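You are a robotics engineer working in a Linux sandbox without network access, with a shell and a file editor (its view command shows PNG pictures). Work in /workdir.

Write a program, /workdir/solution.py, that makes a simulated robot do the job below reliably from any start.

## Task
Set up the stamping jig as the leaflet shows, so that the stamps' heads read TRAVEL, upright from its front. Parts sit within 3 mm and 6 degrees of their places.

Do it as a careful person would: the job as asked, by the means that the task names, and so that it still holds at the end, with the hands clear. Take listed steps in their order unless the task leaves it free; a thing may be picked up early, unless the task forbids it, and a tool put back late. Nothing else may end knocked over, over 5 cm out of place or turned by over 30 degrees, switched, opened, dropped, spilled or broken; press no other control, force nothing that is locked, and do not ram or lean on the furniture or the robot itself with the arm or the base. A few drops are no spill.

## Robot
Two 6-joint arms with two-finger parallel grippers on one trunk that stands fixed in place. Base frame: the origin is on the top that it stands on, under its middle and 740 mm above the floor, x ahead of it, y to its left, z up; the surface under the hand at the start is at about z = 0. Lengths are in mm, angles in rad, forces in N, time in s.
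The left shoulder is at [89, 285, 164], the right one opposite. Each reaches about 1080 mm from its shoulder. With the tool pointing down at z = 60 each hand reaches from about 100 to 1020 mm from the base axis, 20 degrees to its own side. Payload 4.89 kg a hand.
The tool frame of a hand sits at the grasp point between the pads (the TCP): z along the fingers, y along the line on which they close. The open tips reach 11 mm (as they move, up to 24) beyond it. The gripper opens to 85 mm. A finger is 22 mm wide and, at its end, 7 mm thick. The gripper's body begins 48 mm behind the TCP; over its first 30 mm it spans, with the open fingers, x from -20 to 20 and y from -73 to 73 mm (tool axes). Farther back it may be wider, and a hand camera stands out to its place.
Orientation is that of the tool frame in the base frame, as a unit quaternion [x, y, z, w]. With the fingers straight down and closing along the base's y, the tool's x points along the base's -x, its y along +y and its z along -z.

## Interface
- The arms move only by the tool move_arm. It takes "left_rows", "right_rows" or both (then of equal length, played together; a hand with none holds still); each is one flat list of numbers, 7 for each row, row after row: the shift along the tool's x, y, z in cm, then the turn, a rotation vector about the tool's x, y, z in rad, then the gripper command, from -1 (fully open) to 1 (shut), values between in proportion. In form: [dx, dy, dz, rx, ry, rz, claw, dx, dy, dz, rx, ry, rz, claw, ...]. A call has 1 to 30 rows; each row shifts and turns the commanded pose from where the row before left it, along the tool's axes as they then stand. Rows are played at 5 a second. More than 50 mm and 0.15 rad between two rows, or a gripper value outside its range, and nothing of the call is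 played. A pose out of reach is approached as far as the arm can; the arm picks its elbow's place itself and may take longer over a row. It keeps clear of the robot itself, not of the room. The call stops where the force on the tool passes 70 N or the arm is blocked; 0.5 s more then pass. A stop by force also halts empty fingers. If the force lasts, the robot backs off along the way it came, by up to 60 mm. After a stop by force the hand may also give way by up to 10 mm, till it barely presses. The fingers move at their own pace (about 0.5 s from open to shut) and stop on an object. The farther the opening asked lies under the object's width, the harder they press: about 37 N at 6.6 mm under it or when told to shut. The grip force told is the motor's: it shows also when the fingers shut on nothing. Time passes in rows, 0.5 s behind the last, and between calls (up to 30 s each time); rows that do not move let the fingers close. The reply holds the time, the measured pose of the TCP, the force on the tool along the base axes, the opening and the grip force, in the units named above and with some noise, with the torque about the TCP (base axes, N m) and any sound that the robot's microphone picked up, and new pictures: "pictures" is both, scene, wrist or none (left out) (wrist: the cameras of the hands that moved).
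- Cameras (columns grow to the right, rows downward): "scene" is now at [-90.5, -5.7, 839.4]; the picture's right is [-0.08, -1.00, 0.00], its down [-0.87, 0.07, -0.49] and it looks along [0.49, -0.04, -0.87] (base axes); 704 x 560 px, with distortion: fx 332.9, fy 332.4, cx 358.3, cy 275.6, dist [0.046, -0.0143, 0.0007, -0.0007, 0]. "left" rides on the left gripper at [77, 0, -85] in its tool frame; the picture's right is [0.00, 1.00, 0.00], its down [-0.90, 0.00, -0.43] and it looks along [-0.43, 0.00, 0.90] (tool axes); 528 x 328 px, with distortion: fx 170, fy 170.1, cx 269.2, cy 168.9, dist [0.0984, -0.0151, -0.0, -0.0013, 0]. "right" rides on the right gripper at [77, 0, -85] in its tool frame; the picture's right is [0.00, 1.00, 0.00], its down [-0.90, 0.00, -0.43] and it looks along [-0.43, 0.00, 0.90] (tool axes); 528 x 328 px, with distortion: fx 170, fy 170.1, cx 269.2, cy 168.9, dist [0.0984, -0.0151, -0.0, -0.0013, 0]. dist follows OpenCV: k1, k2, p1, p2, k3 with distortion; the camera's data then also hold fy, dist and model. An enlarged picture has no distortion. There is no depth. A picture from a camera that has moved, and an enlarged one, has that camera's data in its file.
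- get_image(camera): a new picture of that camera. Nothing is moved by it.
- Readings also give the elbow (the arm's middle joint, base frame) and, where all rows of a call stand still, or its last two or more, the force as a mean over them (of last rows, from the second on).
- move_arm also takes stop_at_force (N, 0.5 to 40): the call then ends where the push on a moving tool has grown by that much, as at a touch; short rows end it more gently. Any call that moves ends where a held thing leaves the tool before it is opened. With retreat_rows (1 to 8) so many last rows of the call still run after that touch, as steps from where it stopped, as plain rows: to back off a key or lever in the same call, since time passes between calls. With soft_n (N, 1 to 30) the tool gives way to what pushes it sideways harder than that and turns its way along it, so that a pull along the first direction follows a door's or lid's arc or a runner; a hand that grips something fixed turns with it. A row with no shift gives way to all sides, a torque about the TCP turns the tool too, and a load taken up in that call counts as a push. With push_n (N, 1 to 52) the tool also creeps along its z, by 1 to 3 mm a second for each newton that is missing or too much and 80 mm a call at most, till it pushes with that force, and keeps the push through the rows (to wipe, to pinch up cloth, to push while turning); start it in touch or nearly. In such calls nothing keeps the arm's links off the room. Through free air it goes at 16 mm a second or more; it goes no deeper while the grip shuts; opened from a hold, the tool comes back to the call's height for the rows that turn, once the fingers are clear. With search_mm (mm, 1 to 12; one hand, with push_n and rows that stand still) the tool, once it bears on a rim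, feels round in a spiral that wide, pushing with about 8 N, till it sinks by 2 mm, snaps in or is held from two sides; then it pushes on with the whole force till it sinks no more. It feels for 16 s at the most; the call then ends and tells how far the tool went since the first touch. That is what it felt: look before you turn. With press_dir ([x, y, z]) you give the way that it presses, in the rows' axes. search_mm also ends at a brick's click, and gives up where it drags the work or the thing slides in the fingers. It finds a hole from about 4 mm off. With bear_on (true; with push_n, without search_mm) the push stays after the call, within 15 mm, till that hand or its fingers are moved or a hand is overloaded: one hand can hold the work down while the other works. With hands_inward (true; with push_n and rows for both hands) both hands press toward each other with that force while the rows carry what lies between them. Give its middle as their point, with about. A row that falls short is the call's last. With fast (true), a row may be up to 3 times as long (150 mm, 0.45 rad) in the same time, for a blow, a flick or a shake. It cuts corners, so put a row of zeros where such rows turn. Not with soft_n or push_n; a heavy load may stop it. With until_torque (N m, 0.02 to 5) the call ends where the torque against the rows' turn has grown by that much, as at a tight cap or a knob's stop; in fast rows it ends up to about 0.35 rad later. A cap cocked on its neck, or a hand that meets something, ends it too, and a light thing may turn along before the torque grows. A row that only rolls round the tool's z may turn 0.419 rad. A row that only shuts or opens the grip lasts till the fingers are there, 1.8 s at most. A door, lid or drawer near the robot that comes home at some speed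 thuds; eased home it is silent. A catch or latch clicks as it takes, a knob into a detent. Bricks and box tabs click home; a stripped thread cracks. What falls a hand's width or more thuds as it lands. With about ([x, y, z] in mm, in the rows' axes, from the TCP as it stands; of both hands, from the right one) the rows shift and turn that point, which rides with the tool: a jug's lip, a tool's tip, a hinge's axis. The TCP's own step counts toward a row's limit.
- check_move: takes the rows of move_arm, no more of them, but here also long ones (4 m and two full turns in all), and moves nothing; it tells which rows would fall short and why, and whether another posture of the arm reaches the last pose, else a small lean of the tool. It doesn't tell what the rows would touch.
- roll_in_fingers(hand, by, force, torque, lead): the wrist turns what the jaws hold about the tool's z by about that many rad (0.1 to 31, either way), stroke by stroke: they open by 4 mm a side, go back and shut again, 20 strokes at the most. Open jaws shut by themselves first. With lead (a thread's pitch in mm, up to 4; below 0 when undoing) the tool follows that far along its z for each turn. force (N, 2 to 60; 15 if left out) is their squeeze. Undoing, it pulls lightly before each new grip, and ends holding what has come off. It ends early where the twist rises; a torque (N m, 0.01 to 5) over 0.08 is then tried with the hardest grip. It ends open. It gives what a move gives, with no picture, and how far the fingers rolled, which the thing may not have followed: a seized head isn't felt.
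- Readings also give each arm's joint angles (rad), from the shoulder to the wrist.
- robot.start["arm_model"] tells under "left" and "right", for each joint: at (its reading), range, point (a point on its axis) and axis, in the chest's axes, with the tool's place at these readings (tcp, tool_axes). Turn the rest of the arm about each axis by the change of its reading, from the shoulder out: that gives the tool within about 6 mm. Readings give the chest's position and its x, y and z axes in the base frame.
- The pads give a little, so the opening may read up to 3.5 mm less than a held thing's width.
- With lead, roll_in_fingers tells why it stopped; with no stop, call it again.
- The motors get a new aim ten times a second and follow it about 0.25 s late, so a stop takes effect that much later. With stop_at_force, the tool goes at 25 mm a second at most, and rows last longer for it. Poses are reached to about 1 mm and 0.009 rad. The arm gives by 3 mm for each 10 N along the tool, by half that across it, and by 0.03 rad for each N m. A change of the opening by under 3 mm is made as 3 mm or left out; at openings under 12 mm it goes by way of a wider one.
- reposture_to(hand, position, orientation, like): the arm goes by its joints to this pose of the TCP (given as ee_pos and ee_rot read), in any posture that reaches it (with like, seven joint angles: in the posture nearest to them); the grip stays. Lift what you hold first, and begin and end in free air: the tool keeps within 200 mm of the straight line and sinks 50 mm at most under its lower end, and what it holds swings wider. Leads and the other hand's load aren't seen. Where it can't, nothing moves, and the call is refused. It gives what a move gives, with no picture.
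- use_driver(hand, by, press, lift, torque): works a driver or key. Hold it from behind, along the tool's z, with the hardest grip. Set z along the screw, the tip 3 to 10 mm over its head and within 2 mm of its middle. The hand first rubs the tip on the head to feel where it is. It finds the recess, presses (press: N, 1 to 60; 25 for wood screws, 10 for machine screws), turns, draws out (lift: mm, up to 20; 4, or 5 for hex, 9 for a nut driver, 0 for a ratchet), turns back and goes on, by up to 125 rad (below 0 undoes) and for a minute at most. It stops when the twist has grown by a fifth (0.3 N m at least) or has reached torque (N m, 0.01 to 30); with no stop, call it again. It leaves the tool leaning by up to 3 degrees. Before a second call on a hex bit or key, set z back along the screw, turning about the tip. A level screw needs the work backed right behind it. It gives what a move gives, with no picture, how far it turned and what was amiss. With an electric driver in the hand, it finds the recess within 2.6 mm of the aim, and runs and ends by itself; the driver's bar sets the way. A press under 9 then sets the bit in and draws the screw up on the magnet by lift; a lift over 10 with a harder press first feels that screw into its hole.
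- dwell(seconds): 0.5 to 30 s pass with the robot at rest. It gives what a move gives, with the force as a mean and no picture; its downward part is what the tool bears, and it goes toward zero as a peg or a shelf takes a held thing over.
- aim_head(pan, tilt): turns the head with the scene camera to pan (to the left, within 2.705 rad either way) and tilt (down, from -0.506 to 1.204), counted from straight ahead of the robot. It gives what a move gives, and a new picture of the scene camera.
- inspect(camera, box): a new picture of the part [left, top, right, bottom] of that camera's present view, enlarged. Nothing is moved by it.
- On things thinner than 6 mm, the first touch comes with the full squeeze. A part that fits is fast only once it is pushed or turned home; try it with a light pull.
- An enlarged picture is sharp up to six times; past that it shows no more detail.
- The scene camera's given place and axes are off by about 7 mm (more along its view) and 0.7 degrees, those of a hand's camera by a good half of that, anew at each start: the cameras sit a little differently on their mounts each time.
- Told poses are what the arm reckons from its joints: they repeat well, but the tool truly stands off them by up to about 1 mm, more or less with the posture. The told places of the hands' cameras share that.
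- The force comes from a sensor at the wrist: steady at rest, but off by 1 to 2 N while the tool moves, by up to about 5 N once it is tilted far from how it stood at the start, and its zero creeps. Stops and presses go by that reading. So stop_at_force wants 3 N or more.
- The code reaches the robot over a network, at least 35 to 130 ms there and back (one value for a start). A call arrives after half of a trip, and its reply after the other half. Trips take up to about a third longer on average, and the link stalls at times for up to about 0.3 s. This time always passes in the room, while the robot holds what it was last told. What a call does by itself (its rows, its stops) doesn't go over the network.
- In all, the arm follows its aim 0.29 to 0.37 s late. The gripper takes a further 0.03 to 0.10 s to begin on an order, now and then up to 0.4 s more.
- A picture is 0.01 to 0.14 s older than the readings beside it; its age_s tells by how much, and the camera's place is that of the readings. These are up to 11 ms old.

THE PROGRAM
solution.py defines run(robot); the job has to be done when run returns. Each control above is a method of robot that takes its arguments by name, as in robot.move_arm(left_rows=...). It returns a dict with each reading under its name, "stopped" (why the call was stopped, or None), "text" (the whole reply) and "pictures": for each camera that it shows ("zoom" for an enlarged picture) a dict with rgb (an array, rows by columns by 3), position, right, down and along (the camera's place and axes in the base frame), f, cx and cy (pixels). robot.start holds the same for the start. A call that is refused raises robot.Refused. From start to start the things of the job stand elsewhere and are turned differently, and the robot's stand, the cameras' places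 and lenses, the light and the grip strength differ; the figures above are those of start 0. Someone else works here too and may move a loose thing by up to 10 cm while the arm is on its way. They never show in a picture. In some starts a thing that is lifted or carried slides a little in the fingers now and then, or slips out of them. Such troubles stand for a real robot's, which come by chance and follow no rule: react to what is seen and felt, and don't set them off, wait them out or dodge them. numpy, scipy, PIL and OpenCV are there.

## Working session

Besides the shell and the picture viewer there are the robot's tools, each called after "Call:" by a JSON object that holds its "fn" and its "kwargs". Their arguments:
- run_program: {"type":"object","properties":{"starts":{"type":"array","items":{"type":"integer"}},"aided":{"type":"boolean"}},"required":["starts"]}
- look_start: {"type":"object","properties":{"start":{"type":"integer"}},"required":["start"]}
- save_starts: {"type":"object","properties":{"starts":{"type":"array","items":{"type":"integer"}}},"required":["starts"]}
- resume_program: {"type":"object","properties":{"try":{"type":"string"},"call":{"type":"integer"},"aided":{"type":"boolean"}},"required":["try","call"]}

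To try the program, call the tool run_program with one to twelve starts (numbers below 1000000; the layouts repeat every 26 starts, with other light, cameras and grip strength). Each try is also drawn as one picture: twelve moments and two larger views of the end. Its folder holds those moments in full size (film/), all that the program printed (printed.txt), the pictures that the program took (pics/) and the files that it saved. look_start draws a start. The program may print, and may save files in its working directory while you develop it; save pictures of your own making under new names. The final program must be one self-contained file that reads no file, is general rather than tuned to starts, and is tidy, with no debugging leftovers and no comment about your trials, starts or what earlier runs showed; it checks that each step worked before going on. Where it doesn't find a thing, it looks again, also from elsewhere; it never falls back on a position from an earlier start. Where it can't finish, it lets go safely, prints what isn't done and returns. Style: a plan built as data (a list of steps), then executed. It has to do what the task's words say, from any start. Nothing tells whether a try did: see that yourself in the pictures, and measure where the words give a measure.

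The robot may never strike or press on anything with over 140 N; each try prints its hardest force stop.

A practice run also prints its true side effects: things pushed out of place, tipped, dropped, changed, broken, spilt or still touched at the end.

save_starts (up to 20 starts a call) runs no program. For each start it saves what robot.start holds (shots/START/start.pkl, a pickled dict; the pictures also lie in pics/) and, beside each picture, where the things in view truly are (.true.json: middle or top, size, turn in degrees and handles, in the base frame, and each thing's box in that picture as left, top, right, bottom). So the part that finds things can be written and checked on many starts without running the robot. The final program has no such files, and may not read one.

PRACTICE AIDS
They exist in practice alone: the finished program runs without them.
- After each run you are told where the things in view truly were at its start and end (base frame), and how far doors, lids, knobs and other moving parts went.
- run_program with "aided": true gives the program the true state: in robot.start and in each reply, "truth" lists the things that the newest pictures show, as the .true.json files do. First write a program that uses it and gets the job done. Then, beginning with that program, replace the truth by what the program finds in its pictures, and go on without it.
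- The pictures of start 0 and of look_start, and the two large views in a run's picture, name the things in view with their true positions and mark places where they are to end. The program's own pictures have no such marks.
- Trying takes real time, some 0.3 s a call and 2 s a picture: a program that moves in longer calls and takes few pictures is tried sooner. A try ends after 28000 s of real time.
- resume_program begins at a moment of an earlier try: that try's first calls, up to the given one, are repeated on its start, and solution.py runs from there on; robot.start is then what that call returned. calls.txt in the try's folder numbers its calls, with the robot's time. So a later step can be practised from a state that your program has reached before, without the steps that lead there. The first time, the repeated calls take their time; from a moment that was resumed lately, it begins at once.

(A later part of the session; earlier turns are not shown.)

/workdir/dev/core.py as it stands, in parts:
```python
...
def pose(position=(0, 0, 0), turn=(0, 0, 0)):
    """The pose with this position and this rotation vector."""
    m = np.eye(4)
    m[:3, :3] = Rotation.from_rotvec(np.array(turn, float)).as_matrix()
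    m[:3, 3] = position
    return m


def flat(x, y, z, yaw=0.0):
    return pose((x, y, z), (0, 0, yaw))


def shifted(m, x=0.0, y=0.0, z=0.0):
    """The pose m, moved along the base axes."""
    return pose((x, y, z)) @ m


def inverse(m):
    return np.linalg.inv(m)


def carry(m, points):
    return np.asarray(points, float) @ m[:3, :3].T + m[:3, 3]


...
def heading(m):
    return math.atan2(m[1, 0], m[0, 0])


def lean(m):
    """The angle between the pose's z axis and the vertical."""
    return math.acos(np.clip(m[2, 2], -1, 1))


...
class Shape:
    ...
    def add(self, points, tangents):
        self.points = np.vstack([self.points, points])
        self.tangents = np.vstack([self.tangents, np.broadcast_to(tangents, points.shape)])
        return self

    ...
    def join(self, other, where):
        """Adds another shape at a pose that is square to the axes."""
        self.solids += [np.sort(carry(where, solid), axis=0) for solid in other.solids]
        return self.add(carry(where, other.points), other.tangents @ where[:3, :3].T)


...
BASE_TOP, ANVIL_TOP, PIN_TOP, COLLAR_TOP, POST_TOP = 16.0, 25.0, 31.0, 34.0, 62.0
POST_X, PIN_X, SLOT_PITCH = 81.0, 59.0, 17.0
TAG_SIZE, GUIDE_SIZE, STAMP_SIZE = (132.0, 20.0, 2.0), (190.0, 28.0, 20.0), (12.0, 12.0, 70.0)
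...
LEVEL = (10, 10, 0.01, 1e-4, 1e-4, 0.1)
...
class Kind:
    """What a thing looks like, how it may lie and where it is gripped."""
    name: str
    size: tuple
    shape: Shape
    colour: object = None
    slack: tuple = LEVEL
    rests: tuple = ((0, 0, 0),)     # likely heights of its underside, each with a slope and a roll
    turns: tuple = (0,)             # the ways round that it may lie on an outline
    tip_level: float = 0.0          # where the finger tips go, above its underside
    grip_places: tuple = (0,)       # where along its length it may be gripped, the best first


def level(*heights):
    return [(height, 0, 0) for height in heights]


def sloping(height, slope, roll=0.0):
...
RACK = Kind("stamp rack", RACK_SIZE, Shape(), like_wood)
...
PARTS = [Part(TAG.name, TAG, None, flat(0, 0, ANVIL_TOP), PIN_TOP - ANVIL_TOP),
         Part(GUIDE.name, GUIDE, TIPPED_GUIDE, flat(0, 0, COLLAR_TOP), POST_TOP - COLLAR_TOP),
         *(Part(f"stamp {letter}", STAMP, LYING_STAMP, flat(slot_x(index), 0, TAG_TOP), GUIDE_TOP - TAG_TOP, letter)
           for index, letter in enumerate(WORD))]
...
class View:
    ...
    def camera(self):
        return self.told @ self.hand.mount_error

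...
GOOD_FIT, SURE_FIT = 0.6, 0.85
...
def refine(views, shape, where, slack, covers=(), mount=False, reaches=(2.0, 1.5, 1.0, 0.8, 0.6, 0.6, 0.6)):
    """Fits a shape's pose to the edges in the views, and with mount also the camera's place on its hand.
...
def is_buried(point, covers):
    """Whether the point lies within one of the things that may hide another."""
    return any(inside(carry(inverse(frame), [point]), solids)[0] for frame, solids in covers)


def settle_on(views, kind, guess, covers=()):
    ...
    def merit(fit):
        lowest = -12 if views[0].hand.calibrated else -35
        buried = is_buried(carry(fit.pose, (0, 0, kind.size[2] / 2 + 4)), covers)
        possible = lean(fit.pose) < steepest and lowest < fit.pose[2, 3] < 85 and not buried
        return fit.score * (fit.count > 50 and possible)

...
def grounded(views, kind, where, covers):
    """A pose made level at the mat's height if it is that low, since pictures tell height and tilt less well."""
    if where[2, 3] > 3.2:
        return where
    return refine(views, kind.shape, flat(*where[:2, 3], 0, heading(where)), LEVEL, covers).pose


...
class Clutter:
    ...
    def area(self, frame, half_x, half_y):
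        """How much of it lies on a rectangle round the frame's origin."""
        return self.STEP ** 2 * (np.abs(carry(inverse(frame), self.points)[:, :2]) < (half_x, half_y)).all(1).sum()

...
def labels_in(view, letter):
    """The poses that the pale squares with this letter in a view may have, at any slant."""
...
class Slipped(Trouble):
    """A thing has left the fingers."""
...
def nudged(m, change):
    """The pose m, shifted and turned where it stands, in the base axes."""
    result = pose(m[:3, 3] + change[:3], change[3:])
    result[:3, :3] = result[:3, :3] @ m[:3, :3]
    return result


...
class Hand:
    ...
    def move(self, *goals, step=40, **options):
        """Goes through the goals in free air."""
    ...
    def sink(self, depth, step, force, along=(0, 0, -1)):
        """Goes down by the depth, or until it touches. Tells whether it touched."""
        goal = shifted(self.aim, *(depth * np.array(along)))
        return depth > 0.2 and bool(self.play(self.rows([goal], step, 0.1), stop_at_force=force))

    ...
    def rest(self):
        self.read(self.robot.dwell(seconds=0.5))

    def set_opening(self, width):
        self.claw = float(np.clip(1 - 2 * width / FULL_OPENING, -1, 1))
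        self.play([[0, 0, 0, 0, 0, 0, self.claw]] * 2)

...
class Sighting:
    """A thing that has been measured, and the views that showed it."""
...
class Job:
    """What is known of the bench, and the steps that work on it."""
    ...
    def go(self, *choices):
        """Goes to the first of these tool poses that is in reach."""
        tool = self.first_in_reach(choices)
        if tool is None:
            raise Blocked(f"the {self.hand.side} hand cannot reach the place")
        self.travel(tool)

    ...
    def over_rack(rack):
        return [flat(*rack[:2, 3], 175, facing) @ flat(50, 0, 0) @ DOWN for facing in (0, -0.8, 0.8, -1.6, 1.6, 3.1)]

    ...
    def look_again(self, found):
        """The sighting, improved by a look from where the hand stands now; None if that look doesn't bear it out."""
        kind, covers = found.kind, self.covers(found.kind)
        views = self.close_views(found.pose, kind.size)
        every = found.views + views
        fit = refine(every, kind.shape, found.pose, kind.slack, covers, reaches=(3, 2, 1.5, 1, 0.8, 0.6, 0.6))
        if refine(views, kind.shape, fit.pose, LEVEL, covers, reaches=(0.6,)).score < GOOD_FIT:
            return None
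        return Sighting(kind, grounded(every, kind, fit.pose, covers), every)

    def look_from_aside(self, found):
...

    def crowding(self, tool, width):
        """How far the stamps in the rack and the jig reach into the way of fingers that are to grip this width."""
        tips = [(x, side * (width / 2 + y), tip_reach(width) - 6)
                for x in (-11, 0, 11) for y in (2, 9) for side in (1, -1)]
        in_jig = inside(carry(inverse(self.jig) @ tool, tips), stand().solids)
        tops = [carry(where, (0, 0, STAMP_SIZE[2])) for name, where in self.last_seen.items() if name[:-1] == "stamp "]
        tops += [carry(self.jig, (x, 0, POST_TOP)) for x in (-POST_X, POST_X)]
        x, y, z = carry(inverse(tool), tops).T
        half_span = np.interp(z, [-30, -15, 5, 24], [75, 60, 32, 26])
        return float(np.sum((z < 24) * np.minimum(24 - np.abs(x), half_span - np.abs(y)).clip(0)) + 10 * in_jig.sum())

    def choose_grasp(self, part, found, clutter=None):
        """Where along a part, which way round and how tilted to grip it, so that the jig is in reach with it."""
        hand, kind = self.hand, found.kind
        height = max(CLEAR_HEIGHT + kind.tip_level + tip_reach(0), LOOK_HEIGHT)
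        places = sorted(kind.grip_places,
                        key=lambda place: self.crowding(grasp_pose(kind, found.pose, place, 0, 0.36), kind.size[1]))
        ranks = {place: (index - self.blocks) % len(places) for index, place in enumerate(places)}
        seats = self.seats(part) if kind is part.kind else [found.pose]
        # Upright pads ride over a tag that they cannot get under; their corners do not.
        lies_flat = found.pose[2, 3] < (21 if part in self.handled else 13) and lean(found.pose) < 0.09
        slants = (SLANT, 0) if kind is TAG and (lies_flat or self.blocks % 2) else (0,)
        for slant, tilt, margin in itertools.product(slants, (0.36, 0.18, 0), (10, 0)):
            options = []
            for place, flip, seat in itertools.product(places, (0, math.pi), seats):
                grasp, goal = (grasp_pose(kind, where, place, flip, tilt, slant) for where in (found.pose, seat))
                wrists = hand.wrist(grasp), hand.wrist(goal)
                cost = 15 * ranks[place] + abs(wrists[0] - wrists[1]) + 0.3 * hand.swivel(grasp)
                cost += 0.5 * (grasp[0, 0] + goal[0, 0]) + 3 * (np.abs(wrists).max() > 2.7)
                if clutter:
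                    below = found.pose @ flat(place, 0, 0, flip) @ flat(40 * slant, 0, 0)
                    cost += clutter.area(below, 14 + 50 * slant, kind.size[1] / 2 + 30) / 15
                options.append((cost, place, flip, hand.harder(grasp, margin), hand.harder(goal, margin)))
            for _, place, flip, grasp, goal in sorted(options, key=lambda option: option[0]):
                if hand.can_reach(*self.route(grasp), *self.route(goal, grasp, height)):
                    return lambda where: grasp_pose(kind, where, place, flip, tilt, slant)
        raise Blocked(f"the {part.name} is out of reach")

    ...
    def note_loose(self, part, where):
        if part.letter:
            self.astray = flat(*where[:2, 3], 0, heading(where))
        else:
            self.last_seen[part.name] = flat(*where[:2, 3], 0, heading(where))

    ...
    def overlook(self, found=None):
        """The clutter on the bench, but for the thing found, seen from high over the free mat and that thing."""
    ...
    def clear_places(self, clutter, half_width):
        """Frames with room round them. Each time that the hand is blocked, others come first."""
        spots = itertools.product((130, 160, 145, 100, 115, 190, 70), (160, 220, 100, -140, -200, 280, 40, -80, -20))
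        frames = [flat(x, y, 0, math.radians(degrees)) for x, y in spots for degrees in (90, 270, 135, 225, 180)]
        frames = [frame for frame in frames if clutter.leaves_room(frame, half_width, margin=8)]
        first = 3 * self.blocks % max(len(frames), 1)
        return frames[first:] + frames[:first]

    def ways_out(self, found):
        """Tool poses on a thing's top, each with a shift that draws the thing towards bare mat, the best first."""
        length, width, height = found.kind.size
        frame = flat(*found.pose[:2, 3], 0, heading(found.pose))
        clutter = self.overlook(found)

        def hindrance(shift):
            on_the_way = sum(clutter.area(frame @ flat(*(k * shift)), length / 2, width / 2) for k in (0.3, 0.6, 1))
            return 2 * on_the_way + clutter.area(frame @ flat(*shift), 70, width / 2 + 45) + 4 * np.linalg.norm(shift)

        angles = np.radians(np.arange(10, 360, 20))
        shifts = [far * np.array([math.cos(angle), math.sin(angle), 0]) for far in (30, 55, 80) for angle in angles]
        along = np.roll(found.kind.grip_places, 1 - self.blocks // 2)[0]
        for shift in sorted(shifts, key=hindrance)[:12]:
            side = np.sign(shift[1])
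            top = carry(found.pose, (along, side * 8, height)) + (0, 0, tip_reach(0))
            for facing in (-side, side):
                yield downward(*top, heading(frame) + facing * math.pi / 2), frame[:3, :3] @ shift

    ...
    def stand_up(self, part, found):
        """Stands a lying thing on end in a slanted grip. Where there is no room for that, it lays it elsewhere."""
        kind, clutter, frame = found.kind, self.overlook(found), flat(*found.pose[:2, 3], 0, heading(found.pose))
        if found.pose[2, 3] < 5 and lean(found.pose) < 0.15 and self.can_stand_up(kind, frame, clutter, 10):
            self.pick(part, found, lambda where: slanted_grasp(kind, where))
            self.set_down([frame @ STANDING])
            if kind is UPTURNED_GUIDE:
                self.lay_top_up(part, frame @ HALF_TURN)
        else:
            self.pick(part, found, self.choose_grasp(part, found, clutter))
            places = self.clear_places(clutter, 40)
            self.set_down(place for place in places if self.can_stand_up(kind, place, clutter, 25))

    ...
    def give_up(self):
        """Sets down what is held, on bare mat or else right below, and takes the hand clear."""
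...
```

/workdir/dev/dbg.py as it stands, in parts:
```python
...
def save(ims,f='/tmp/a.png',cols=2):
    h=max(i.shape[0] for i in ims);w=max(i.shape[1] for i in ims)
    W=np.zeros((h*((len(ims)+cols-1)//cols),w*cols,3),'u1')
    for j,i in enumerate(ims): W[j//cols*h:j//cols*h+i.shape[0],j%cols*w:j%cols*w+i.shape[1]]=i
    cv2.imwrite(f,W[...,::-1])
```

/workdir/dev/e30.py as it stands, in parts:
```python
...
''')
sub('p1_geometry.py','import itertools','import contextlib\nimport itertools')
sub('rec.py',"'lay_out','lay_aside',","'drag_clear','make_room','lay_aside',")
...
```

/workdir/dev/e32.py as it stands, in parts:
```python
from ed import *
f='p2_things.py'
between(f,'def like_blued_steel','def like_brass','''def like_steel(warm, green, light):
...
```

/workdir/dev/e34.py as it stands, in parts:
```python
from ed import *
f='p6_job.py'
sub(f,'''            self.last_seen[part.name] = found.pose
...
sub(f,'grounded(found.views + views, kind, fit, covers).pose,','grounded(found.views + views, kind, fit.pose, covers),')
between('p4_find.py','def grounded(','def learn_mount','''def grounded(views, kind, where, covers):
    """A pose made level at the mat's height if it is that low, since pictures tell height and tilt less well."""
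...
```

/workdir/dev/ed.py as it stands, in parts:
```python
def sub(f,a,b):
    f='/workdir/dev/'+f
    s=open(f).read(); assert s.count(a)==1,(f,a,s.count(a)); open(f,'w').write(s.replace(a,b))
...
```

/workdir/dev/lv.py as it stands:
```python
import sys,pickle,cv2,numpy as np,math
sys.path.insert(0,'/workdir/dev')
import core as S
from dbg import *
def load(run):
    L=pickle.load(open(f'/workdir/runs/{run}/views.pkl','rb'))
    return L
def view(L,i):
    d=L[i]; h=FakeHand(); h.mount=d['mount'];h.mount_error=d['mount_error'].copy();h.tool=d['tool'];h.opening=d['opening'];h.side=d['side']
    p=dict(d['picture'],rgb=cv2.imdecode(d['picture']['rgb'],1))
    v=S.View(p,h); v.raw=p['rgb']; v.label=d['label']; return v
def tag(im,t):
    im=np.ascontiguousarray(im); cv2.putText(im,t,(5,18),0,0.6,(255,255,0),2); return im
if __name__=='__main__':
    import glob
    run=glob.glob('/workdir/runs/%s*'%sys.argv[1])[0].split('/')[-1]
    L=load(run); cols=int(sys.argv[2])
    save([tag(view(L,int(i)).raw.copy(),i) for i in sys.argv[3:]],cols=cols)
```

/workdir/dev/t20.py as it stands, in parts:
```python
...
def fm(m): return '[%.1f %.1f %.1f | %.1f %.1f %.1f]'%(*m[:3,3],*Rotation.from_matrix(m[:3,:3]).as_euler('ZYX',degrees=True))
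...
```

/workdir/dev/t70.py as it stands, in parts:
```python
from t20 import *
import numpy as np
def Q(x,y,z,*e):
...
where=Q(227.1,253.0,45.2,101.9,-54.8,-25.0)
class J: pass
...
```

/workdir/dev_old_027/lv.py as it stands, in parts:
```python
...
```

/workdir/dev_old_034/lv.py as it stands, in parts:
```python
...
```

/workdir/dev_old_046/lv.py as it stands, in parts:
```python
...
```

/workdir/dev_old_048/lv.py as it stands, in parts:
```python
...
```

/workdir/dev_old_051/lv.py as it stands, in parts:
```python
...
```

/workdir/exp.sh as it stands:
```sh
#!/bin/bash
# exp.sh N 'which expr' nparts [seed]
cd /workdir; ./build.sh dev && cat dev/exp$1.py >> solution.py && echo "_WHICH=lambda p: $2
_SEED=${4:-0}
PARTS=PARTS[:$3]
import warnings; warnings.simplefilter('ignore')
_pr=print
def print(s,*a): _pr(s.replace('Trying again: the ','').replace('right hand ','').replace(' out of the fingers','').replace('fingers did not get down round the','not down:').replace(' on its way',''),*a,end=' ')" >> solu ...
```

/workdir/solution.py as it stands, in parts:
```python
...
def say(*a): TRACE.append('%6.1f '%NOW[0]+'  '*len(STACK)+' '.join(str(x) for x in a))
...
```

```bash
cd /workdir/dev; python3 - <<'E'
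from ed import sub
f='p6_job.py'
sub(f,'''    def crowding(self, tool, width):
''','''    def heads(self):
        """The tops of the other stamps, in the rack and in the jig."""
        return [carry(where, (0, 0, STAMP_SIZE[2])) for name, where in self.last_seen.items() if name[:-1] == "stamp "]

    def would_pinch(self, tool):
        """Whether another stamp would be caught between the pads."""
        return any(max(abs(x), abs(y)) < 23 and z < 27 for x, y, z in (carry(inverse(tool), top) for top in self.heads()))

    def crowding(self, tool, width):
''')
sub(f,'''        tops = [carry(where, (0, 0, STAMP_SIZE[2])) for name, where in self.last_seen.items() if name[:-1] == "stamp "]
        tops += [carry(self.jig, (x, 0, POST_TOP)) for x in (-POST_X, POST_X)]
''','''        tops = self.heads() + [carry(self.jig, (x, 0, POST_TOP)) for x in (-POST_X, POST_X)]
''')
sub(f,'''                    below = found.pose @ flat(place, 0, 0, flip) @ flat(40 * slant, 0, 0)
                    cost += clutter.area(below, 14 + 50 * slant, kind.size[1] / 2 + 30) / 15
''','''                    below = on_mat(found.pose @ flat(place, 0, 0, flip)) @ flat(40 * slant, 0, 0)
                    cost += clutter.area(below, 14 + 50 * slant, kind.size[1] / 2 + 30) / 15
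                    cost += 300 * self.would_pinch(grasp)
''')
sub(f,'''            places = self.clear_places(clutter, 40)
''','''            clutter = self.overlook()
            places = self.clear_places(clutter, 40)
''')
sub(f,'''        if refine(views, kind.shape, fit.pose, LEVEL, covers, reaches=(0.6,)).score < GOOD_FIT:
            return None
        return Sighting(kind, grounded(every, kind, fit.pose, covers), every)''','''        if refine(views, kind.shape, fit.pose, LEVEL, covers, reaches=(0.6,)).score < GOOD_FIT:
            return None
        where = grounded(every, kind, fit.pose, covers)
        return None if is_buried(kind.heart(where), covers) else Sighting(kind, where, every)''')
sub(f,'''        if part.letter:
            self.astray = flat(*where[:2, 3], 0, heading(where))
        else:
            self.last_seen[part.name] = flat(*where[:2, 3], 0, heading(where))''','''        if part.letter:
            self.astray = on_mat(where)
        else:
            self.last_seen[part.name] = on_mat(where)''')
sub(f,"frame = flat(*found.pose[:2, 3], 0, heading(found.pose))\n        clutter = self.overlook(found)","frame, clutter = on_mat(found.pose), self.overlook(found)")
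sub(f,"self.overlook(found), flat(*found.pose[:2, 3], 0, heading(found.pose))","self.overlook(found), on_mat(found.pose)")
sub('p4_find.py',"flat(*where[:2, 3], 0, heading(where)), LEVEL","on_mat(where), LEVEL")
sub('p4_find.py',"        buried = is_buried(carry(fit.pose, (0, 0, kind.size[2] / 2 + 4)), covers)\n","        buried = is_buried(kind.heart(fit.pose), covers)\n")
sub('p1_geometry.py','''def lean(m):''','''def on_mat(m):
    """The level pose on the mat that lies under m."""
    return flat(*m[:2, 3], 0, heading(m))


def lean(m):''')
sub('p2_things.py','''the best first

''','''the best first

    def heart(self, where):
        """A point well inside the thing at this pose, a little above its middle."""
        return carry(where, (0, 0, self.size[2] / 2 + 4))

''')
E
cat > exp13.py <<'E'

# practice only: lets each chosen stamp fall on the rack, towards a neighbour
import random as _random
_put=Job.put; _done=set()
def _truth(h): return {t['name'][7].upper():(*[int(c) for c in t['centre']],t.get('tilt')) for t in h.robot.get_image(camera='right').get('truth',[]) if t['name'].startswith('letter')}
def _put2(job,part):
    if part.name in _done or not _WHICH(part): return _put(job,part)
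    _done.add(part.name); h=job.hand
    rnd=_random.Random(int(h.lens['f']*1000)+sum(map(ord,part.name))+_SEED)
    now=h.tool@job.grip
    near=[t for t in job.heads() if np.linalg.norm(t[:2]-now[:2,3])<65]
    if not near: return _put(job,part)
    d=rnd.choice(near)[:2]-now[:2,3]; far=np.linalg.norm(d); a=math.atan2(d[1],d[0])+rnd.uniform(-0.07,0.07)
    u=np.array([math.cos(a),math.sin(a),0]); back=rnd.uniform(2,9)+(far-38)*0.6
    where=nudged(now,np.r_[u*back+(0,0,-3),np.cross((0,0,1),u)*0.25])
    h.move(shifted(where,z=4)@inverse(job.grip),step=4); h.rest(); h.sink(9,1,4); h.set_opening(22); job.held=None; job.note_loose(part,where)
    h.move(shifted(h.aim,z=60),step=10); h.rest()
    T=_truth(h).get(part.letter); say('EXP truth',T); print('<%s %s>'%(part.letter,T))
    raise Slipped('x')
Job.put=_put2
_inst=Job.install
def _inst2(job,part):
    try: _inst(job,part)
    except Trouble as t:
        if not part.letter: raise
        print('GAVE UP',part.name,t); job.astray=None; job.give_up(); PARTS.remove(part); job.blocks=0
Job.install=_inst2
_w=Job.withdraw
def _w2(job):
    job.go(*job.over_rack(job.last_seen[RACK.name])); print({k:v for k,v in _truth(job.hand).items() if k in 'KF'}); _w(job)
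Job.withdraw=_w2
E
cd ..; ./exp.sh 13 'part.letter in "TRAV"' 6; sed -i 's/_WHICH=lambda p: part.letter/_WHICH=lambda p: p.letter and p.letter/' solution.py; awk 'length>120' dev/core.py; tail -6 solution.py | head -2
```

```text
        return any(max(abs(x), abs(y)) < 23 and z < 27 for x, y, z in (carry(inverse(tool), top) for top in self.heads()))
_WHICH=lambda p: p.letter and p.letter in "TRAV"
_SEED=0
```

Call:
{"fn": "run_program", "kwargs": {"starts": [0,2,14,23], "aided": true}}

```text
start 0: the program ran to its end; ended at 810 s after 738 calls; force stops 0; side effects: none; picture: runs/053_start0/film.png
truly, at the start (base frame, mm): stamping jig middle [241.0, -8.0, 31.0], turned 140.0 degrees; long brass tag middle [225.0, -240.0, 20.0], turned -101.0 degrees; stamp guide middle [297.0, -254.0, 20.0], turned -101.0 degrees; letter e stamp middle [230.0, 257.0, 39.0], turned -90.0 degrees; letter a stamp middle [230.0, 181.0, 39.0], turned 0.0 degrees; letter l stamp middle [290.0, 257.0, 39.0], turned -90.0 degrees; letter r stamp middle [290.0, 219.0, 39.0], turned -180.0 degrees; letter v stamp middle [290.0, 181.0, 39.0], turned -90.0 degrees; letter t stamp middle [290.0, 143.0, 39.0], turned -90.0 degrees; stamping jig leaflet middle [484.0, -27.0, 133.0], turned -91.0 degrees; copper wire spool middle [575.0, 575.0, 24.0], turned 90.0 degrees; brass wire spool middle [560.0, 660.0, 24.0], turned 90.0 degrees; letter k stamp middle [230.0, 219.0, 39.0], turned -90.0 degrees; stamp rack middle [260.0, 200.0, 14.0], turned -90.0 degrees; duster middle [218.0, 499.0, 23.0], its own corners [[254.0, 523.0, 1.0], [197.0, 582.0, 1.0], [240.0, 588.0, 28.0], [169.0, 419.0, 1.0]], 18% lying open; jig parts board middle [262.0, -247.0, 10.0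], turned -101.0 degrees
truly, at the end (base frame, mm): stamping jig middle [241.0, -8.0, 31.0], turned 140.0 degrees; long brass tag middle [242.0, -8.0, 26.0], turned -40.0 degrees; stamp guide middle [241.0, -9.0, 44.0], turned -40.0 degrees; letter e stamp middle [230.0, 257.0, 39.0], turned -90.0 degrees; letter a stamp middle [229.0, 181.0, 39.0], turned 0.0 degrees; letter l stamp middle [290.0, 257.0, 39.0], turned -90.0 degrees; letter r stamp middle [290.0, 197.0, 61.0], turned 180.0 degrees; letter v stamp middle [289.0, 179.0, 39.0], turned -90.0 degrees; letter t stamp middle [274.0, -36.0, 62.0], turned 140.0 degrees; letter k stamp middle [230.0, 219.0, 39.0], turned -90.0 degrees; letter f stamp middle [228.0, 143.0, 39.0], turned -90.0 degrees; stamp rack middle [259.0, 200.0, 14.0], turned -90.0 degrees; stamping jig leaflet middle [484.0, -27.0, 133.0], turned -91.0 degrees; duster middle [218.0, 499.0, 23.0], its own corners [[254.0, 523.0, 1.0], [197.0, 582.0, 1.0], [240.0, 588.0, 28.0], [169.0, 419.0, 1.0]], 18% lying open
<T (248, 143, 60, 33)> Trying again: x. <R (290, 197, 61, 27)> Trying again: x. stamp R is no longer where it was seen. stamp R is no longer where it was seen. stamp R is no longer where it was seen. stamp R is no longer where it was seen. stamp R is no longer where it was seen. stamp R is no longer where it was seen. stamp R is no longer where it was seen. stamp R is no longer where it was seen. stamp R is no longer where it was seen. stamp R is no longer where it was seen. stamp R is no longer where it was seen. stamp R is no longer where it was seen. stamp R is no longer where it was seen. stamp R is no longer where it was seen. stamp R is no longer where it was seen. stamp R is no longer where it was seen. stamp R is no longer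 where it was seen. GAVE UP stamp R the stamp R is no longer where it was seen n.py", line 1886, in give_up
    self.withdraw()
    ~~~~~~~~~~~~~^^
  File "solution.py", line 2005, in _w2
    job.go(*job.over_rack(job.last_seen[RACK.name])); print({k:v for k,v in _truth(job.hand).items() if k in 'KF'}); _w(job)
                                                      ~~~~~^^^^^^^^^^^^^^^^^^^^^^^^^^^^^^^^^^^^^^^^^^^^^^^^^^^^^^^^
  File "solution.py", line 2012, in print
    def print(s,*a): _pr(s.replace('','').replace('','').replace('','').replace('not down:','not down:').replace('',''),*a,end=' ')
                         ^^^^^^^^^
AttributeError: 'dict' object has no attribute 'replace'

start 2: the program ran to its end; ended at 851 s after 773 calls; force stops 0; side effects: none; picture: runs/053_start2/film.png
truly, at the start (base frame, mm): stamping jig middle [260.0, 30.0, 31.0], turned -90.0 degrees; long brass tag middle [223.0, -211.0, 20.0], turned -98.0 degrees; stamp guide middle [297.0, -222.0, 20.0], turned -98.0 degrees; letter e stamp middle [230.0, 307.0, 39.0], turned -90.0 degrees; letter a stamp middle [230.0, 231.0, 39.0], turned 0.0 degrees; letter l stamp middle [290.0, 307.0, 39.0], turned -90.0 degrees; letter r stamp middle [290.0, 269.0, 39.0], turned -180.0 degrees; letter v stamp middle [290.0, 231.0, 39.0], turned -90.0 degrees; letter t stamp middle [290.0, 193.0, 39.0], turned -90.0 degrees; stamping jig leaflet middle [481.0, 80.0, 133.0], turned -89.0 degrees; copper wire spool middle [575.0, 625.0, 24.0], turned 90.0 degrees; brass wire spool middle [560.0, 710.0, 24.0], turned 90.0 degrees; jig parts board middle [261.0, -217.0, 10.0], turned -98.0 degrees; letter f stamp middle [230.0, 193.0, 39.0], turned -90.0 degrees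; stamp rack middle [260.0, 250.0, 14.0], turned -90.0 degrees; letter k stamp middle [230.0, 269.0, 39.0], turned -90.0 degrees
truly, at the end (base frame, mm): stamping jig middle [260.0, 30.0, 31.0], turned -90.0 degrees; long brass tag middle [260.0, 30.0, 26.0], turned -90.0 degrees; stamp guide middle [260.0, 30.0, 44.0], turned -90.0 degrees; letter e stamp middle [230.0, 307.0, 39.0], turned -90.0 degrees; letter a stamp middle [230.0, 231.0, 39.0], turned 0.0 degrees; letter l stamp middle [290.0, 307.0, 39.0], turned -90.0 degrees; letter r stamp middle [290.0, 246.0, 61.0], turned -180.0 degrees; letter v stamp middle [290.0, 230.0, 39.0], turned -90.0 degrees; letter t stamp middle [260.0, 72.0, 62.0], turned -90.0 degrees; letter k stamp middle [230.0, 269.0, 39.0], turned -90.0 degrees; letter f stamp middle [229.0, 193.0, 39.0], turned -90.0 degrees; stamp rack middle [260.0, 250.0, 14.0], turned -90.0 degrees; stamping jig leaflet middle [481.0, 80.0, 133.0], turned -89.0 degrees; duster middle [218.0, 549.0, 23.0], its own corners [[254.0, 573.0, 1.0], [197.0, 632.0, 1.0], [240.0, 638.0, 28.0], [169.0, 469.0, 1.0]], 18% lying open
<T (266, 193, 45, 59)> Trying again: x. <R (290, 246, 61, 26)> Trying again: x. stamp R is no longer where it was seen. stamp R is no longer where it was seen. stamp R is no longer where it was seen. stamp R is no longer where it was seen. stamp R is no longer where it was seen. stamp R is no longer where it was seen. stamp R is no longer where it was seen. stamp R is no longer where it was seen. stamp R is no longer where it was seen. stamp R is no longer where it was seen. stamp R is no longer where it was seen. stamp R is no longer where it was seen. stamp R is no longer where it was seen. stamp R is no longer where it was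 seen. stamp R is no longer where it was seen. stamp R is no longer where it was seen. stamp R is no longer where it was seen. GAVE UP stamp R the stamp R is no longer where it was seen n.py", line 1886, in give_up
    self.withdraw()
    ~~~~~~~~~~~~~^^
  File "solution.py", line 2005, in _w2
    job.go(*job.over_rack(job.last_seen[RACK.name])); print({k:v for k,v in _truth(job.hand).items() if k in 'KF'}); _w(job)
                                                      ~~~~~^^^^^^^^^^^^^^^^^^^^^^^^^^^^^^^^^^^^^^^^^^^^^^^^^^^^^^^^
  File "solution.py", line 2012, in print
    def print(s,*a): _pr(s.replace('','').replace('','').replace('','').replace('not down:','not down:').replace('',''),*a,end=' ')
                         ^^^^^^^^^
AttributeError: 'dict' object has no attribute 'replace'

start 14: the program ran to its end; ended at 608 s after 536 calls; force stops 0; side effects: none; picture: runs/053_start14/film.png
truly, at the start (base frame, mm): stamping jig middle [310.0, 30.0, 31.0], turned -90.0 degrees; long brass tag middle [284.0, -218.0, 20.0], turned -93.0 degrees; stamp guide middle [384.0, -299.0, 20.0], turned -62.0 degrees; letter e stamp middle [280.0, 307.0, 39.0], turned -90.0 degrees; letter a stamp middle [280.0, 231.0, 39.0], turned 0.0 degrees; letter l stamp middle [340.0, 307.0, 39.0], turned -90.0 degrees; letter r stamp middle [340.0, 269.0, 39.0], turned -180.0 degrees; letter v stamp middle [340.0, 231.0, 39.0], turned -90.0 degrees; letter t stamp middle [340.0, 193.0, 39.0], turned -90.0 degrees; stamping jig leaflet middle [549.0, 96.0, 133.0], turned -99.0 degrees; letter k stamp middle [280.0, 269.0, 39.0], turned -90.0 degrees; stamp rack middle [310.0, 250.0, 14.0], turned -90.0 degrees; duster middle [268.0, 549.0, 23.0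], its own corners [[304.0, 573.0, 1.0], [247.0, 632.0, 1.0], [290.0, 638.0, 28.0], [219.0, 469.0, 1.0]], 18% lying open; letter f stamp middle [280.0, 193.0, 39.0], turned -90.0 degrees; jig parts board middle [322.0, -220.0, 10.0], turned -93.0 degrees; copper wire spool middle [625.0, 625.0, 24.0], turned 90.0 degrees
truly, at the end (base frame, mm): stamping jig middle [310.0, 30.0, 31.0], turned -90.0 degrees; long brass tag middle [310.0, 30.0, 26.0], turned -90.0 degrees; stamp guide middle [310.0, 30.0, 44.0], turned -90.0 degrees; letter e stamp middle [280.0, 307.0, 39.0], turned -90.0 degrees; letter a stamp middle [280.0, 231.0, 39.0], turned 0.0 degrees; letter l stamp middle [340.0, 307.0, 39.0], turned -90.0 degrees; letter r stamp middle [340.0, 269.0, 39.0], turned 180.0 degrees; letter v stamp middle [340.0, 231.0, 39.0], turned -90.0 degrees; letter t stamp middle [309.0, 195.0, 56.0], turned -90.0 degrees; letter k stamp middle [280.0, 269.0, 39.0], turned -90.0 degrees; letter f stamp middle [279.0, 193.0, 39.0], turned -90.0 degrees; stamp rack middle [310.0, 250.0, 14.0], turned -90.0 degrees; stamping jig leaflet middle [549.0, 96.0, 133.0], turned -99.0 degrees; duster middle [268.0, 549.0, 23.0], its own corners [[304.0, 573.0, 1.0], [247.0, 632.0, 1.0], [290.0, 638.0, 28.0], [219.0, 469.0, 1.0]], 18% lying open
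<T (309, 195, 56, 45)> Trying again: x. stamp T is no longer where it was seen. stamp T is no longer where it was seen. stamp T is no longer where it was seen. stamp T is no longer where it was seen. stamp T is no longer where it was seen. stamp T is no longer where it was seen. stamp T is no longer where it was seen. stamp T is no longer where it was seen. stamp T is no longer where it was seen. stamp T is no longer where it was seen. stamp T is no longer where it was seen. stamp T is no longer where it was seen. stamp T is no longer where it was seen. stamp T is no longer where it was seen. stamp T is no longer where it was seen. stamp T is no longer where it was seen. stamp T is no longer where it was seen. GAVE UP stamp T the stamp T is no longer where it was seen n.py", line 1886, in give_up
    self.withdraw()
    ~~~~~~~~~~~~~^^
  File "solution.py", line 2005, in _w2
    job.go(*job.over_rack(job.last_seen[RACK.name])); print({k:v for k,v in _truth(job.hand).items() if k in 'KF'}); _w(job)
                                                      ~~~~~^^^^^^^^^^^^^^^^^^^^^^^^^^^^^^^^^^^^^^^^^^^^^^^^^^^^^^^^
  File "solution.py", line 2012, in print
    def print(s,*a): _pr(s.replace('','').replace('','').replace('','').replace('not down:','not down:').replace('',''),*a,end=' ')
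                         ^^^^^^^^^
AttributeError: 'dict' object has no attribute 'replace'

start 23: the program ran to its end; ended at 1128 s after 1083 calls; force stops 0; side effects: none; picture: runs/053_start23/film.png
truly, at the start (base frame, mm): stamping jig middle [255.0, 8.0, 31.0], turned 143.0 degrees; long brass tag middle [227.0, -215.0, 20.0], turned -95.0 degrees; stamp guide middle [319.0, -259.0, 20.0], turned -60.0 degrees; letter e stamp middle [230.0, 307.0, 39.0], turned -90.0 degrees; letter a stamp middle [230.0, 231.0, 39.0], turned 0.0 degrees; letter l stamp middle [290.0, 307.0, 39.0], turned -90.0 degrees; letter r stamp middle [290.0, 269.0, 39.0], turned -180.0 degrees; letter v stamp middle [290.0, 231.0, 39.0], turned -90.0 degrees; letter t stamp middle [290.0, 193.0, 39.0], turned -90.0 degrees; stamping jig leaflet middle [522.0, 38.0, 133.0], turned -91.0 degrees; letter k stamp middle [230.0, 269.0, 39.0], turned -90.0 degrees; stamp rack middle [260.0, 250.0, 14.0], turned -90.0 degrees; letter f stamp middle [230.0, 193.0, 39.0], turned -90.0 degrees; copper wire spool middle [575.0, 625.0, 24.0], turned 90.0 degrees; duster middle [218.0, 549.0, 23.0], its own corners [[254.0, 573.0, 1.0], [197.0, 632.0, 1.0], [240.0, 638.0, 28.0], [169.0, 469.0, 1.0]], 18% lying open
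truly, at the end (base frame, mm): stamping jig middle [255.0, 8.0, 31.0], turned 143.0 degrees; long brass tag middle [255.0, 8.0, 26.0], turned -37.0 degrees; stamp guide middle [255.0, 8.0, 44.0], turned -37.0 degrees; letter e stamp middle [230.0, 307.0, 39.0], turned -90.0 degrees; letter a stamp middle [230.0, 231.0, 39.0], turned 0.0 degrees; letter l stamp middle [290.0, 307.0, 39.0], turned -90.0 degrees; letter r stamp middle [290.0, 247.0, 61.0], turned -180.0 degrees; letter v stamp middle [290.0, 230.0, 39.0], turned -90.0 degrees; letter t stamp middle [288.0, -17.0, 62.0], turned 143.0 degrees; letter k stamp middle [230.0, 269.0, 39.0], turned -90.0 degrees; letter f stamp middle [229.0, 193.0, 39.0], turned -90.0 degrees; stamp rack middle [260.0, 250.0, 14.0], turned -90.0 degrees; stamping jig leaflet middle [522.0, 38.0, 133.0], turned -91.0 degrees; duster middle [218.0, 549.0, 23.0], its own corners [[254.0, 573.0, 1.0], [197.0, 632.0, 1.0], [240.0, 638.0, 28.0], [169.0, 469.0, 1.0]], 18% lying open
<T (250, 192, 59, 34)> Trying again: x. stamp T is no longer where it was seen. stamp T is no longer where it was seen. stamp T is no longer where it was seen. stamp T is no longer where it was seen. stamp T is no longer where it was seen. stamp T is no longer where it was seen. part slipped. <R (290, 247, 61, 27)> Trying again: x. stamp R is no longer where it was seen. stamp R is no longer where it was seen. stamp R is no longer where it was seen. stamp R is no longer where it was seen. stamp R is no longer where it was seen. stamp R is no longer where it was seen. stamp R is no longer where it was seen. stamp R is no longer where it was seen. stamp R is no longer where it was seen. stamp R is no longer where it was seen. stamp R is no longer where it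 was seen. stamp R is no longer where it was seen. stamp R is no longer where it was seen. stamp R is no longer where it was seen. stamp R is no longer where it was seen. stamp R is no longer where it was seen. stamp R is no longer where it was seen. GAVE UP stamp R the stamp R is no longer where it was seen n.py", line 1886, in give_up
    self.withdraw()
    ~~~~~~~~~~~~~^^
  File "solution.py", line 2005, in _w2
    job.go(*job.over_rack(job.last_seen[RACK.name])); print({k:v for k,v in _truth(job.hand).items() if k in 'KF'}); _w(job)
                                                      ~~~~~^^^^^^^^^^^^^^^^^^^^^^^^^^^^^^^^^^^^^^^^^^^^^^^^^^^^^^^^
  File "solution.py", line 2012, in print
    def print(s,*a): _pr(s.replace('','').replace('','').replace('','').replace('not down:','not down:').replace('',''),*a,end=' ')
                         ^^^^^^^^^
AttributeError: 'dict' object has no attribute 'replace'
```

```bash
cd /workdir; for r in 053_start0 053_start14 053_start23; do echo == $r; grep -A28 "EXP truth" runs/$r/trace.txt | grep -v "refine\|stamp_under ()\|n=0\|set_open\|> find\|> back\|choose" | cut -c1-215 | tail -13; done
```

```text
== 053_start0
 239.3     > pick (stamp T, stamp12.0[242.3 143.6 57.3 | 179.3 -56.1 -1.4](v50, v53), )
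--
 434.2   EXP truth (290, 197, 61, 27)
 440.4       > standing_stray (stamp R, [289.30012438 214.19140281], 130)
 440.4         stamp_under ((v85), ([292.6 181.0 85.4 | 178.0 2.5 -22.3], [292.4 181.1 85.6 | 175.9 49.8 17.7], [295.1 181.0 80.2 | 177.4 5.0 -18.7], [295.5 181.2 79.3 | 175.7 47.6 12.7])) -> Fit[306.1 203.7 12.9 | 
 440.4         stamp_under ((v86), ([292.6 181.0 85.4 | 178.0 2.5 -22.3], [292.4 181.1 85.6 | 175.9 49.8 17.7], [295.1 181.0 80.2 | 177.4 5.0 -18.7], [295.5 181.2 79.3 | 175.7 47.6 12.7])) -> Fit[290.4 213.2 27.0 | 
 440.4       standing_stray  -> stamp12.0[290.6 191.7 55.3 | -89.4 -62.5 -0.2](v86) 
 440.4       sight (v87, stamp rack, 190) -> ([259.3 200.7 0.0 | 90.0 0.0 0.0], [283.2 245.4 0.0 | 3.0 0.0 0.0], [257.8 121.2 0.0 | 90.0 0.0 0.0]) 
 440.4       read_stamps (v88, 90, 70) -> {K:[228.9 219.6 4.0 | -90.5 0.0 -0.0], E:[229.2 257.7 4.0 | -90.7 0.0 0.0], A:[228.6 181.5 4.0 | -0.2 -0.0 0.0], L:[289.3 257.1 4.0 | -90.5 0.0 0.0], F:[225.1 143.5 4.0 | -9
 440.4     find_stray  -> stamp12.0[298.0 181.2 4.0 | 178.4 0.0 -0.0]() 
 440.4   find  -> stamp12.0[298.0 181.2 4.0 | 178.4 0.0 -0.0]() 
 440.4   > pick (stamp R, stamp12.0[298.0 181.2 4.0 | 178.4 0.0 -0.0](), )
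 454.3   ! pick the stamp R is no longer where it was seen
== 053_start14
 213.3       sight (v52, stamp, 190) -> ([296.5 174.3 14.0 | 15.0 0.0 0.0], [481.6 280.6 14.0 | 111.0 0.0 0.0], [468.2 100.0 14.0 | 177.0 0.0 0.0], [506.3 193.8 14.0 | 99.0 0.0 0.0], [444.4 129.1 14.0 | 84.0 0.0 0.0
 213.3       settle_on ((v53), stamp) -> Fit[298.1 191.9 53.6 | -174.1 -37.5 -3.9] s=0.66 n=146 
 213.3       settle_on ((v54), stamp) -> Fit[476.9 282.4 14.6 | -86.0 16.2 -1.5] s=0.57 n=143 
 213.3       settle_on ((v55), stamp) -> Fit[464.7 111.8 46.6 | 172.3 31.8 -3.3] s=0.44 n=62 
 213.3       settle_on ((v56), stamp) -> Fit[468.0 212.3 62.8 | -83.0 26.0 1.0] s=0.35 n=143 
 213.3       settle_on ((v57), stamp) -> Fit[438.9 125.0 35.5 | 66.7 18.0 -10.2] s=0.59 n=78 
 213.3       settle_on ((v58), stamp) -> Fit[484.1 243.4 49.8 | -86.9 29.1 3.3] s=0.62 n=143 
 213.3       settle_on ((v59), stamp) -> Fit[279.2 290.4 17.2 | 90.7 32.1 0.6] s=0.54 n=128 
 213.3       settle_on ((v60), stamp) -> Fit[279.6 237.0 57.0 | 91.2 11.5 -0.5] s=0.59 n=108 
 213.3       settle_on ((v61), stamp) -> Fit[445.0 134.8 48.7 | 62.8 -1.5 -0.0] s=0.25 n=92 
 213.3       settle_on ((v62), stamp) -> Fit[526.3 154.7 1.8 | 73.6 -11.5 -2.4] s=0.55 n=146 
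 213.3       sight (v63, stamp rack, 190) -> ([310.8 250.3 0.0 | 90.0 0.0 0.0], [309.7 171.4 0.0 | 87.0 0.0 0.0]) 
 213.3       read_stamps (v64, 90, 70) -> {K:[279.3 268.3 4.0 | -90.2 -0.0 -0.0], R:[339.4 268.3 4.0 | 179.9 -0.0 -0.0], V:[339.3 230.4 4.0 | -90.2 -0.0 -0.0], E:[279.3 306.3 4.0 | -90.1 -0.0 -0.0], A:[279.2 230.3 4
== 053_start23
 216.4       settle_on ((v63), stamp) -> Fit[223.0 205.4 24.0 | -113.4 26.2 2.6] s=0.31 n=143 
--
 766.6   EXP truth (290, 247, 61, 27)
 772.6       > standing_stray (stamp R, [290.53075383 263.96836536], 130)
 772.6         stamp_under ((v264), ([293.6 231.0 85.7 | 179.2 1.3 -24.8], [293.1 231.1 86.4 | 175.8 46.3 18.3], [295.4 231.2 81.7 | 178.6 2.8 -21.6], [295.3 231.3 81.6 | 175.1 44.4 14.0])) -> Fit[299.8 259.0 19.9 |
 772.6         stamp_under ((v265), ([293.6 231.0 85.7 | 179.2 1.3 -24.8], [293.1 231.1 86.4 | 175.8 46.3 18.3], [295.4 231.2 81.7 | 178.6 2.8 -21.6], [295.3 231.3 81.6 | 175.1 44.4 14.0])) -> Fit[291.5 263.0 26.3 |
 772.6       standing_stray  -> stamp12.0[292.0 241.6 54.7 | -88.5 -62.7 -0.2](v265) 
 772.6       sight (v266, stamp rack, 190) -> ([260.5 249.0 0.0 | 90.0 0.0 0.0], [286.0 294.0 0.0 | 0.0 0.0 0.0], [272.1 197.4 0.0 | 162.0 0.0 0.0]) 
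 772.6       read_stamps (v267, 90, 70) -> {A:[230.7 230.9 4.0 | -0.5 0.0 0.0], K:[230.9 268.9 4.0 | -90.3 -0.0 0.0], F:[227.5 192.9 4.0 | -90.5 0.0 -0.0], E:[231.0 306.9 4.0 | -90.2 -0.0 -0.0], L:[290.9 306.6 4.0 |
 772.6     find_stray  -> stamp12.0[298.5 231.5 4.0 | 179.3 0.0 -0.0]() 
 772.6   find  -> stamp12.0[298.5 231.5 4.0 | 179.3 0.0 -0.0]() 
 772.6   > pick (stamp R, stamp12.0[298.5 231.5 4.0 | 179.3 0.0 -0.0](), )
 785.5   ! pick the stamp R is no longer where it was seen
```

```bash
cd /workdir; grep -A60 "EXP truth" runs/053_start14/trace.txt | grep  "stamp_under ((v\|standing_stray  \|read_stamps\|find  \|! " | sed 's/(\[.*\])) ->/ ->/' | cut -c1-330 | head -9; grep -A60 "EXP truth (250" runs/053_start23/trace.txt | grep  "stamp_under ((v\|standing_stray  \|find  \|! " | sed 's/(\[.*\])) ->/ ->/' | cut -c1-200 | head -9; python3 dev/lv.py 053_start14 3 48 49 53 64 65
```

```text
 213.3         stamp_under ((v48)) -> Fit[0.0 0.0 0.0 | 0.0 0.0 0.0] s=0.00 n=0 
 213.3         stamp_under ((v49)) -> Fit[0.0 0.0 0.0 | 0.0 0.0 0.0] s=0.00 n=0 
 213.3         stamp_under ((v50)) -> Fit[0.0 0.0 0.0 | 0.0 0.0 0.0] s=0.00 n=0 
 213.3         stamp_under ((v51),  -> Fit[0.0 0.0 0.0 | 0.0 0.0 0.0] s=0.00 n=0 
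 213.3       read_stamps (v64, 90, 70) -> {K:[279.3 268.3 4.0 | -90.2 -0.0 -0.0], R:[339.4 268.3 4.0 | 179.9 -0.0 -0.0], V:[339.3 230.4 4.0 | -90.2 -0.0 -0.0], E:[279.3 306.3 4.0 | -90.1 -0.0 -0.0], A:[279.2 230.3 4.0 | -0.6 -0.0 -0.0], L:[339.5 306.3 4.0 | -90.2 -0.0 -0.0], F:[275.7 192.3 4.0 | -90.6 -0.0 0.0]} 
 229.2   find  -> stamp12.0[298.1 192.5 55.4 | -173.7 -38.7 -5.1](v53, v65) 
 246.9     ! pick the stamp T is no longer where it was seen
 246.9   ! stand_up the stamp T is no longer where it was seen
 254.4         stamp_under ((v69),  -> Fit[297.1 177.4 -7.3 | -91.2 -11.0 5.1] s=0.78 n=200 
 216.4         stamp_under ((v50)) -> Fit[0.0 0.0 0.0 | 0.0 0.0 0.0] s=0.00 n=0 
 216.4         stamp_under ((v51),  -> Fit[253.7 195.7 -6.0 | -88.3 -9.9 19.6] s=0.62 n=55 
 216.4         stamp_under ((v52),  -> Fit[256.1 200.0 -3.7 | -89.5 -4.0 22.1] s=0.34 n=185 
 216.4         stamp_under ((v53)) -> Fit[0.0 0.0 0.0 | 0.0 0.0 0.0] s=0.00 n=0 
 216.4         stamp_under ((v54)) -> Fit[0.0 0.0 0.0 | 0.0 0.0 0.0] s=0.00 n=0 
 216.4   find  -> stamp12.0[230.4 198.4 4.0 | -79.1 0.0 0.0]() 
 238.0   ! pick the stamp T is no longer where it was seen
 244.8         stamp_under ((v69),  -> Fit[0.0 0.0 0.0 | 0.0 0.0 0.0] s=0.00 n=0 
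 244.8         stamp_under ((v70),  -> Fit[253.1 196.9 -7.2 | -88.2 -9.2 19.2] s=0.61 n=57 
```

View /tmp/a.png

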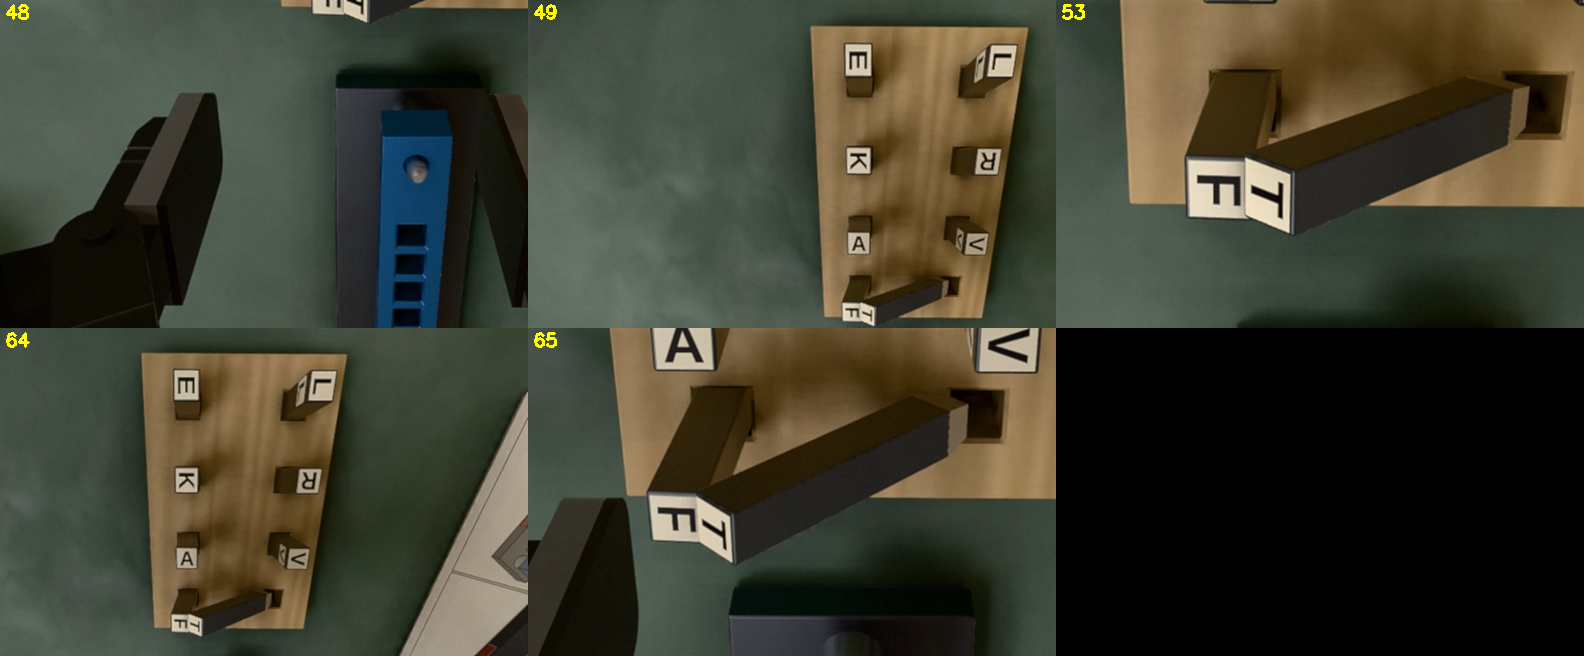

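```bash
cd /workdir/dev; cat > t72.py <<'E'
from t70 import *
for run,letter,ids in (('053_start14','T',(49,51,53,64,65,69,70)),('053_start23','T',(51,52,69,70))):
    L=load(run)
    for i in ids:
        v=view(L,i); t=time.time(); labs=list(S.labels_in(v,letter)); 
        print(run,i,v.label[-20:],'eye',v.camera[:3,3].round(),'f %.0f'%v.focal,len(labs),' '.join(fm(l) for l in labs[:2]),'%.1fs'%(time.time()-t))
E
python3 t72.py; cd ..; python3 dev/lv.py 053_start23 3 51 52 70; python3 - <<'E'
import sys; sys.path.insert(0,'/workdir/dev')
from lv import *
ims=[tag(view(load(r),i).raw.copy(),r[4:]+' %d'%i) for r,i in (('053_start23',51),('053_start23',52),('053_start23',70),('053_start14',51),('053_start14',69),('053_start14',70))]
save(ims,cols=3)
E
```

```text
053_start14 49 stray/standing_stray eye [284. 269. 261.] f 362 0  1.6s
053_start14 51 stray/standing_stray eye [284. 269. 261.] f 359 2 [286.6 178.2 42.1 | -86.7 -8.0 65.5] [286.6 178.7 43.0 | -86.7 -37.2 -65.4] 1.3s
053_start14 53 tall/find/find_stray eye [284. 269. 261.] f 1168 2 [284.0 190.7 73.6 | -90.8 -1.3 44.4] [283.8 189.9 71.4 | -95.7 -44.6 -33.7] 0.5s
053_start14 64 tall/find/find_stray eye [284. 269. 261.] f 342 0  1.6s
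053_start14 65 rom_aside/look_again eye [313. 309. 261.] f 1101 2 [281.1 183.5 64.9 | -94.7 -0.4 40.4] [281.3 183.9 65.4 | -80.1 -64.5 -62.5] 0.8s
053_start14 69 stray/standing_stray eye [217. 223. 262.] f 364 2 [292.7 190.1 56.7 | -91.8 -7.6 29.7] [292.5 190.4 57.4 | -92.5 -9.2 10.5] 0.6s
053_start14 70 stray/standing_stray eye [217. 223. 262.] f 1174 6 [285.1 193.7 77.6 | -90.1 -0.3 45.6] [285.3 193.7 77.6 | -95.9 -15.5 -4.2] 1.1s
053_start23 51 stray/standing_stray eye [237. 122. 252.] f 595 6 [229.8 206.3 58.9 | -88.1 -8.6 21.3] [229.9 206.4 58.5 | -89.4 55.3 -24.5] 1.4s
053_start23 52 stray/standing_stray eye [237. 122. 252.] f 936 4 [230.6 194.6 83.1 | -89.8 1.5 33.8] [230.7 194.8 82.5 | -91.5 44.5 -38.2] 0.4s
053_start23 69 stray/standing_stray eye [237. 122. 251.] f 362 2 [227.9 215.5 28.5 | -90.7 44.6 -28.6] [227.9 215.4 28.9 | -88.7 1.0 24.3] 0.4s
053_start23 70 stray/standing_stray eye [237. 122. 251.] f 595 2 [229.8 206.9 57.6 | -88.2 -7.7 20.7] [229.9 207.1 56.8 | -89.7 54.3 -24.1] 1.3s
```

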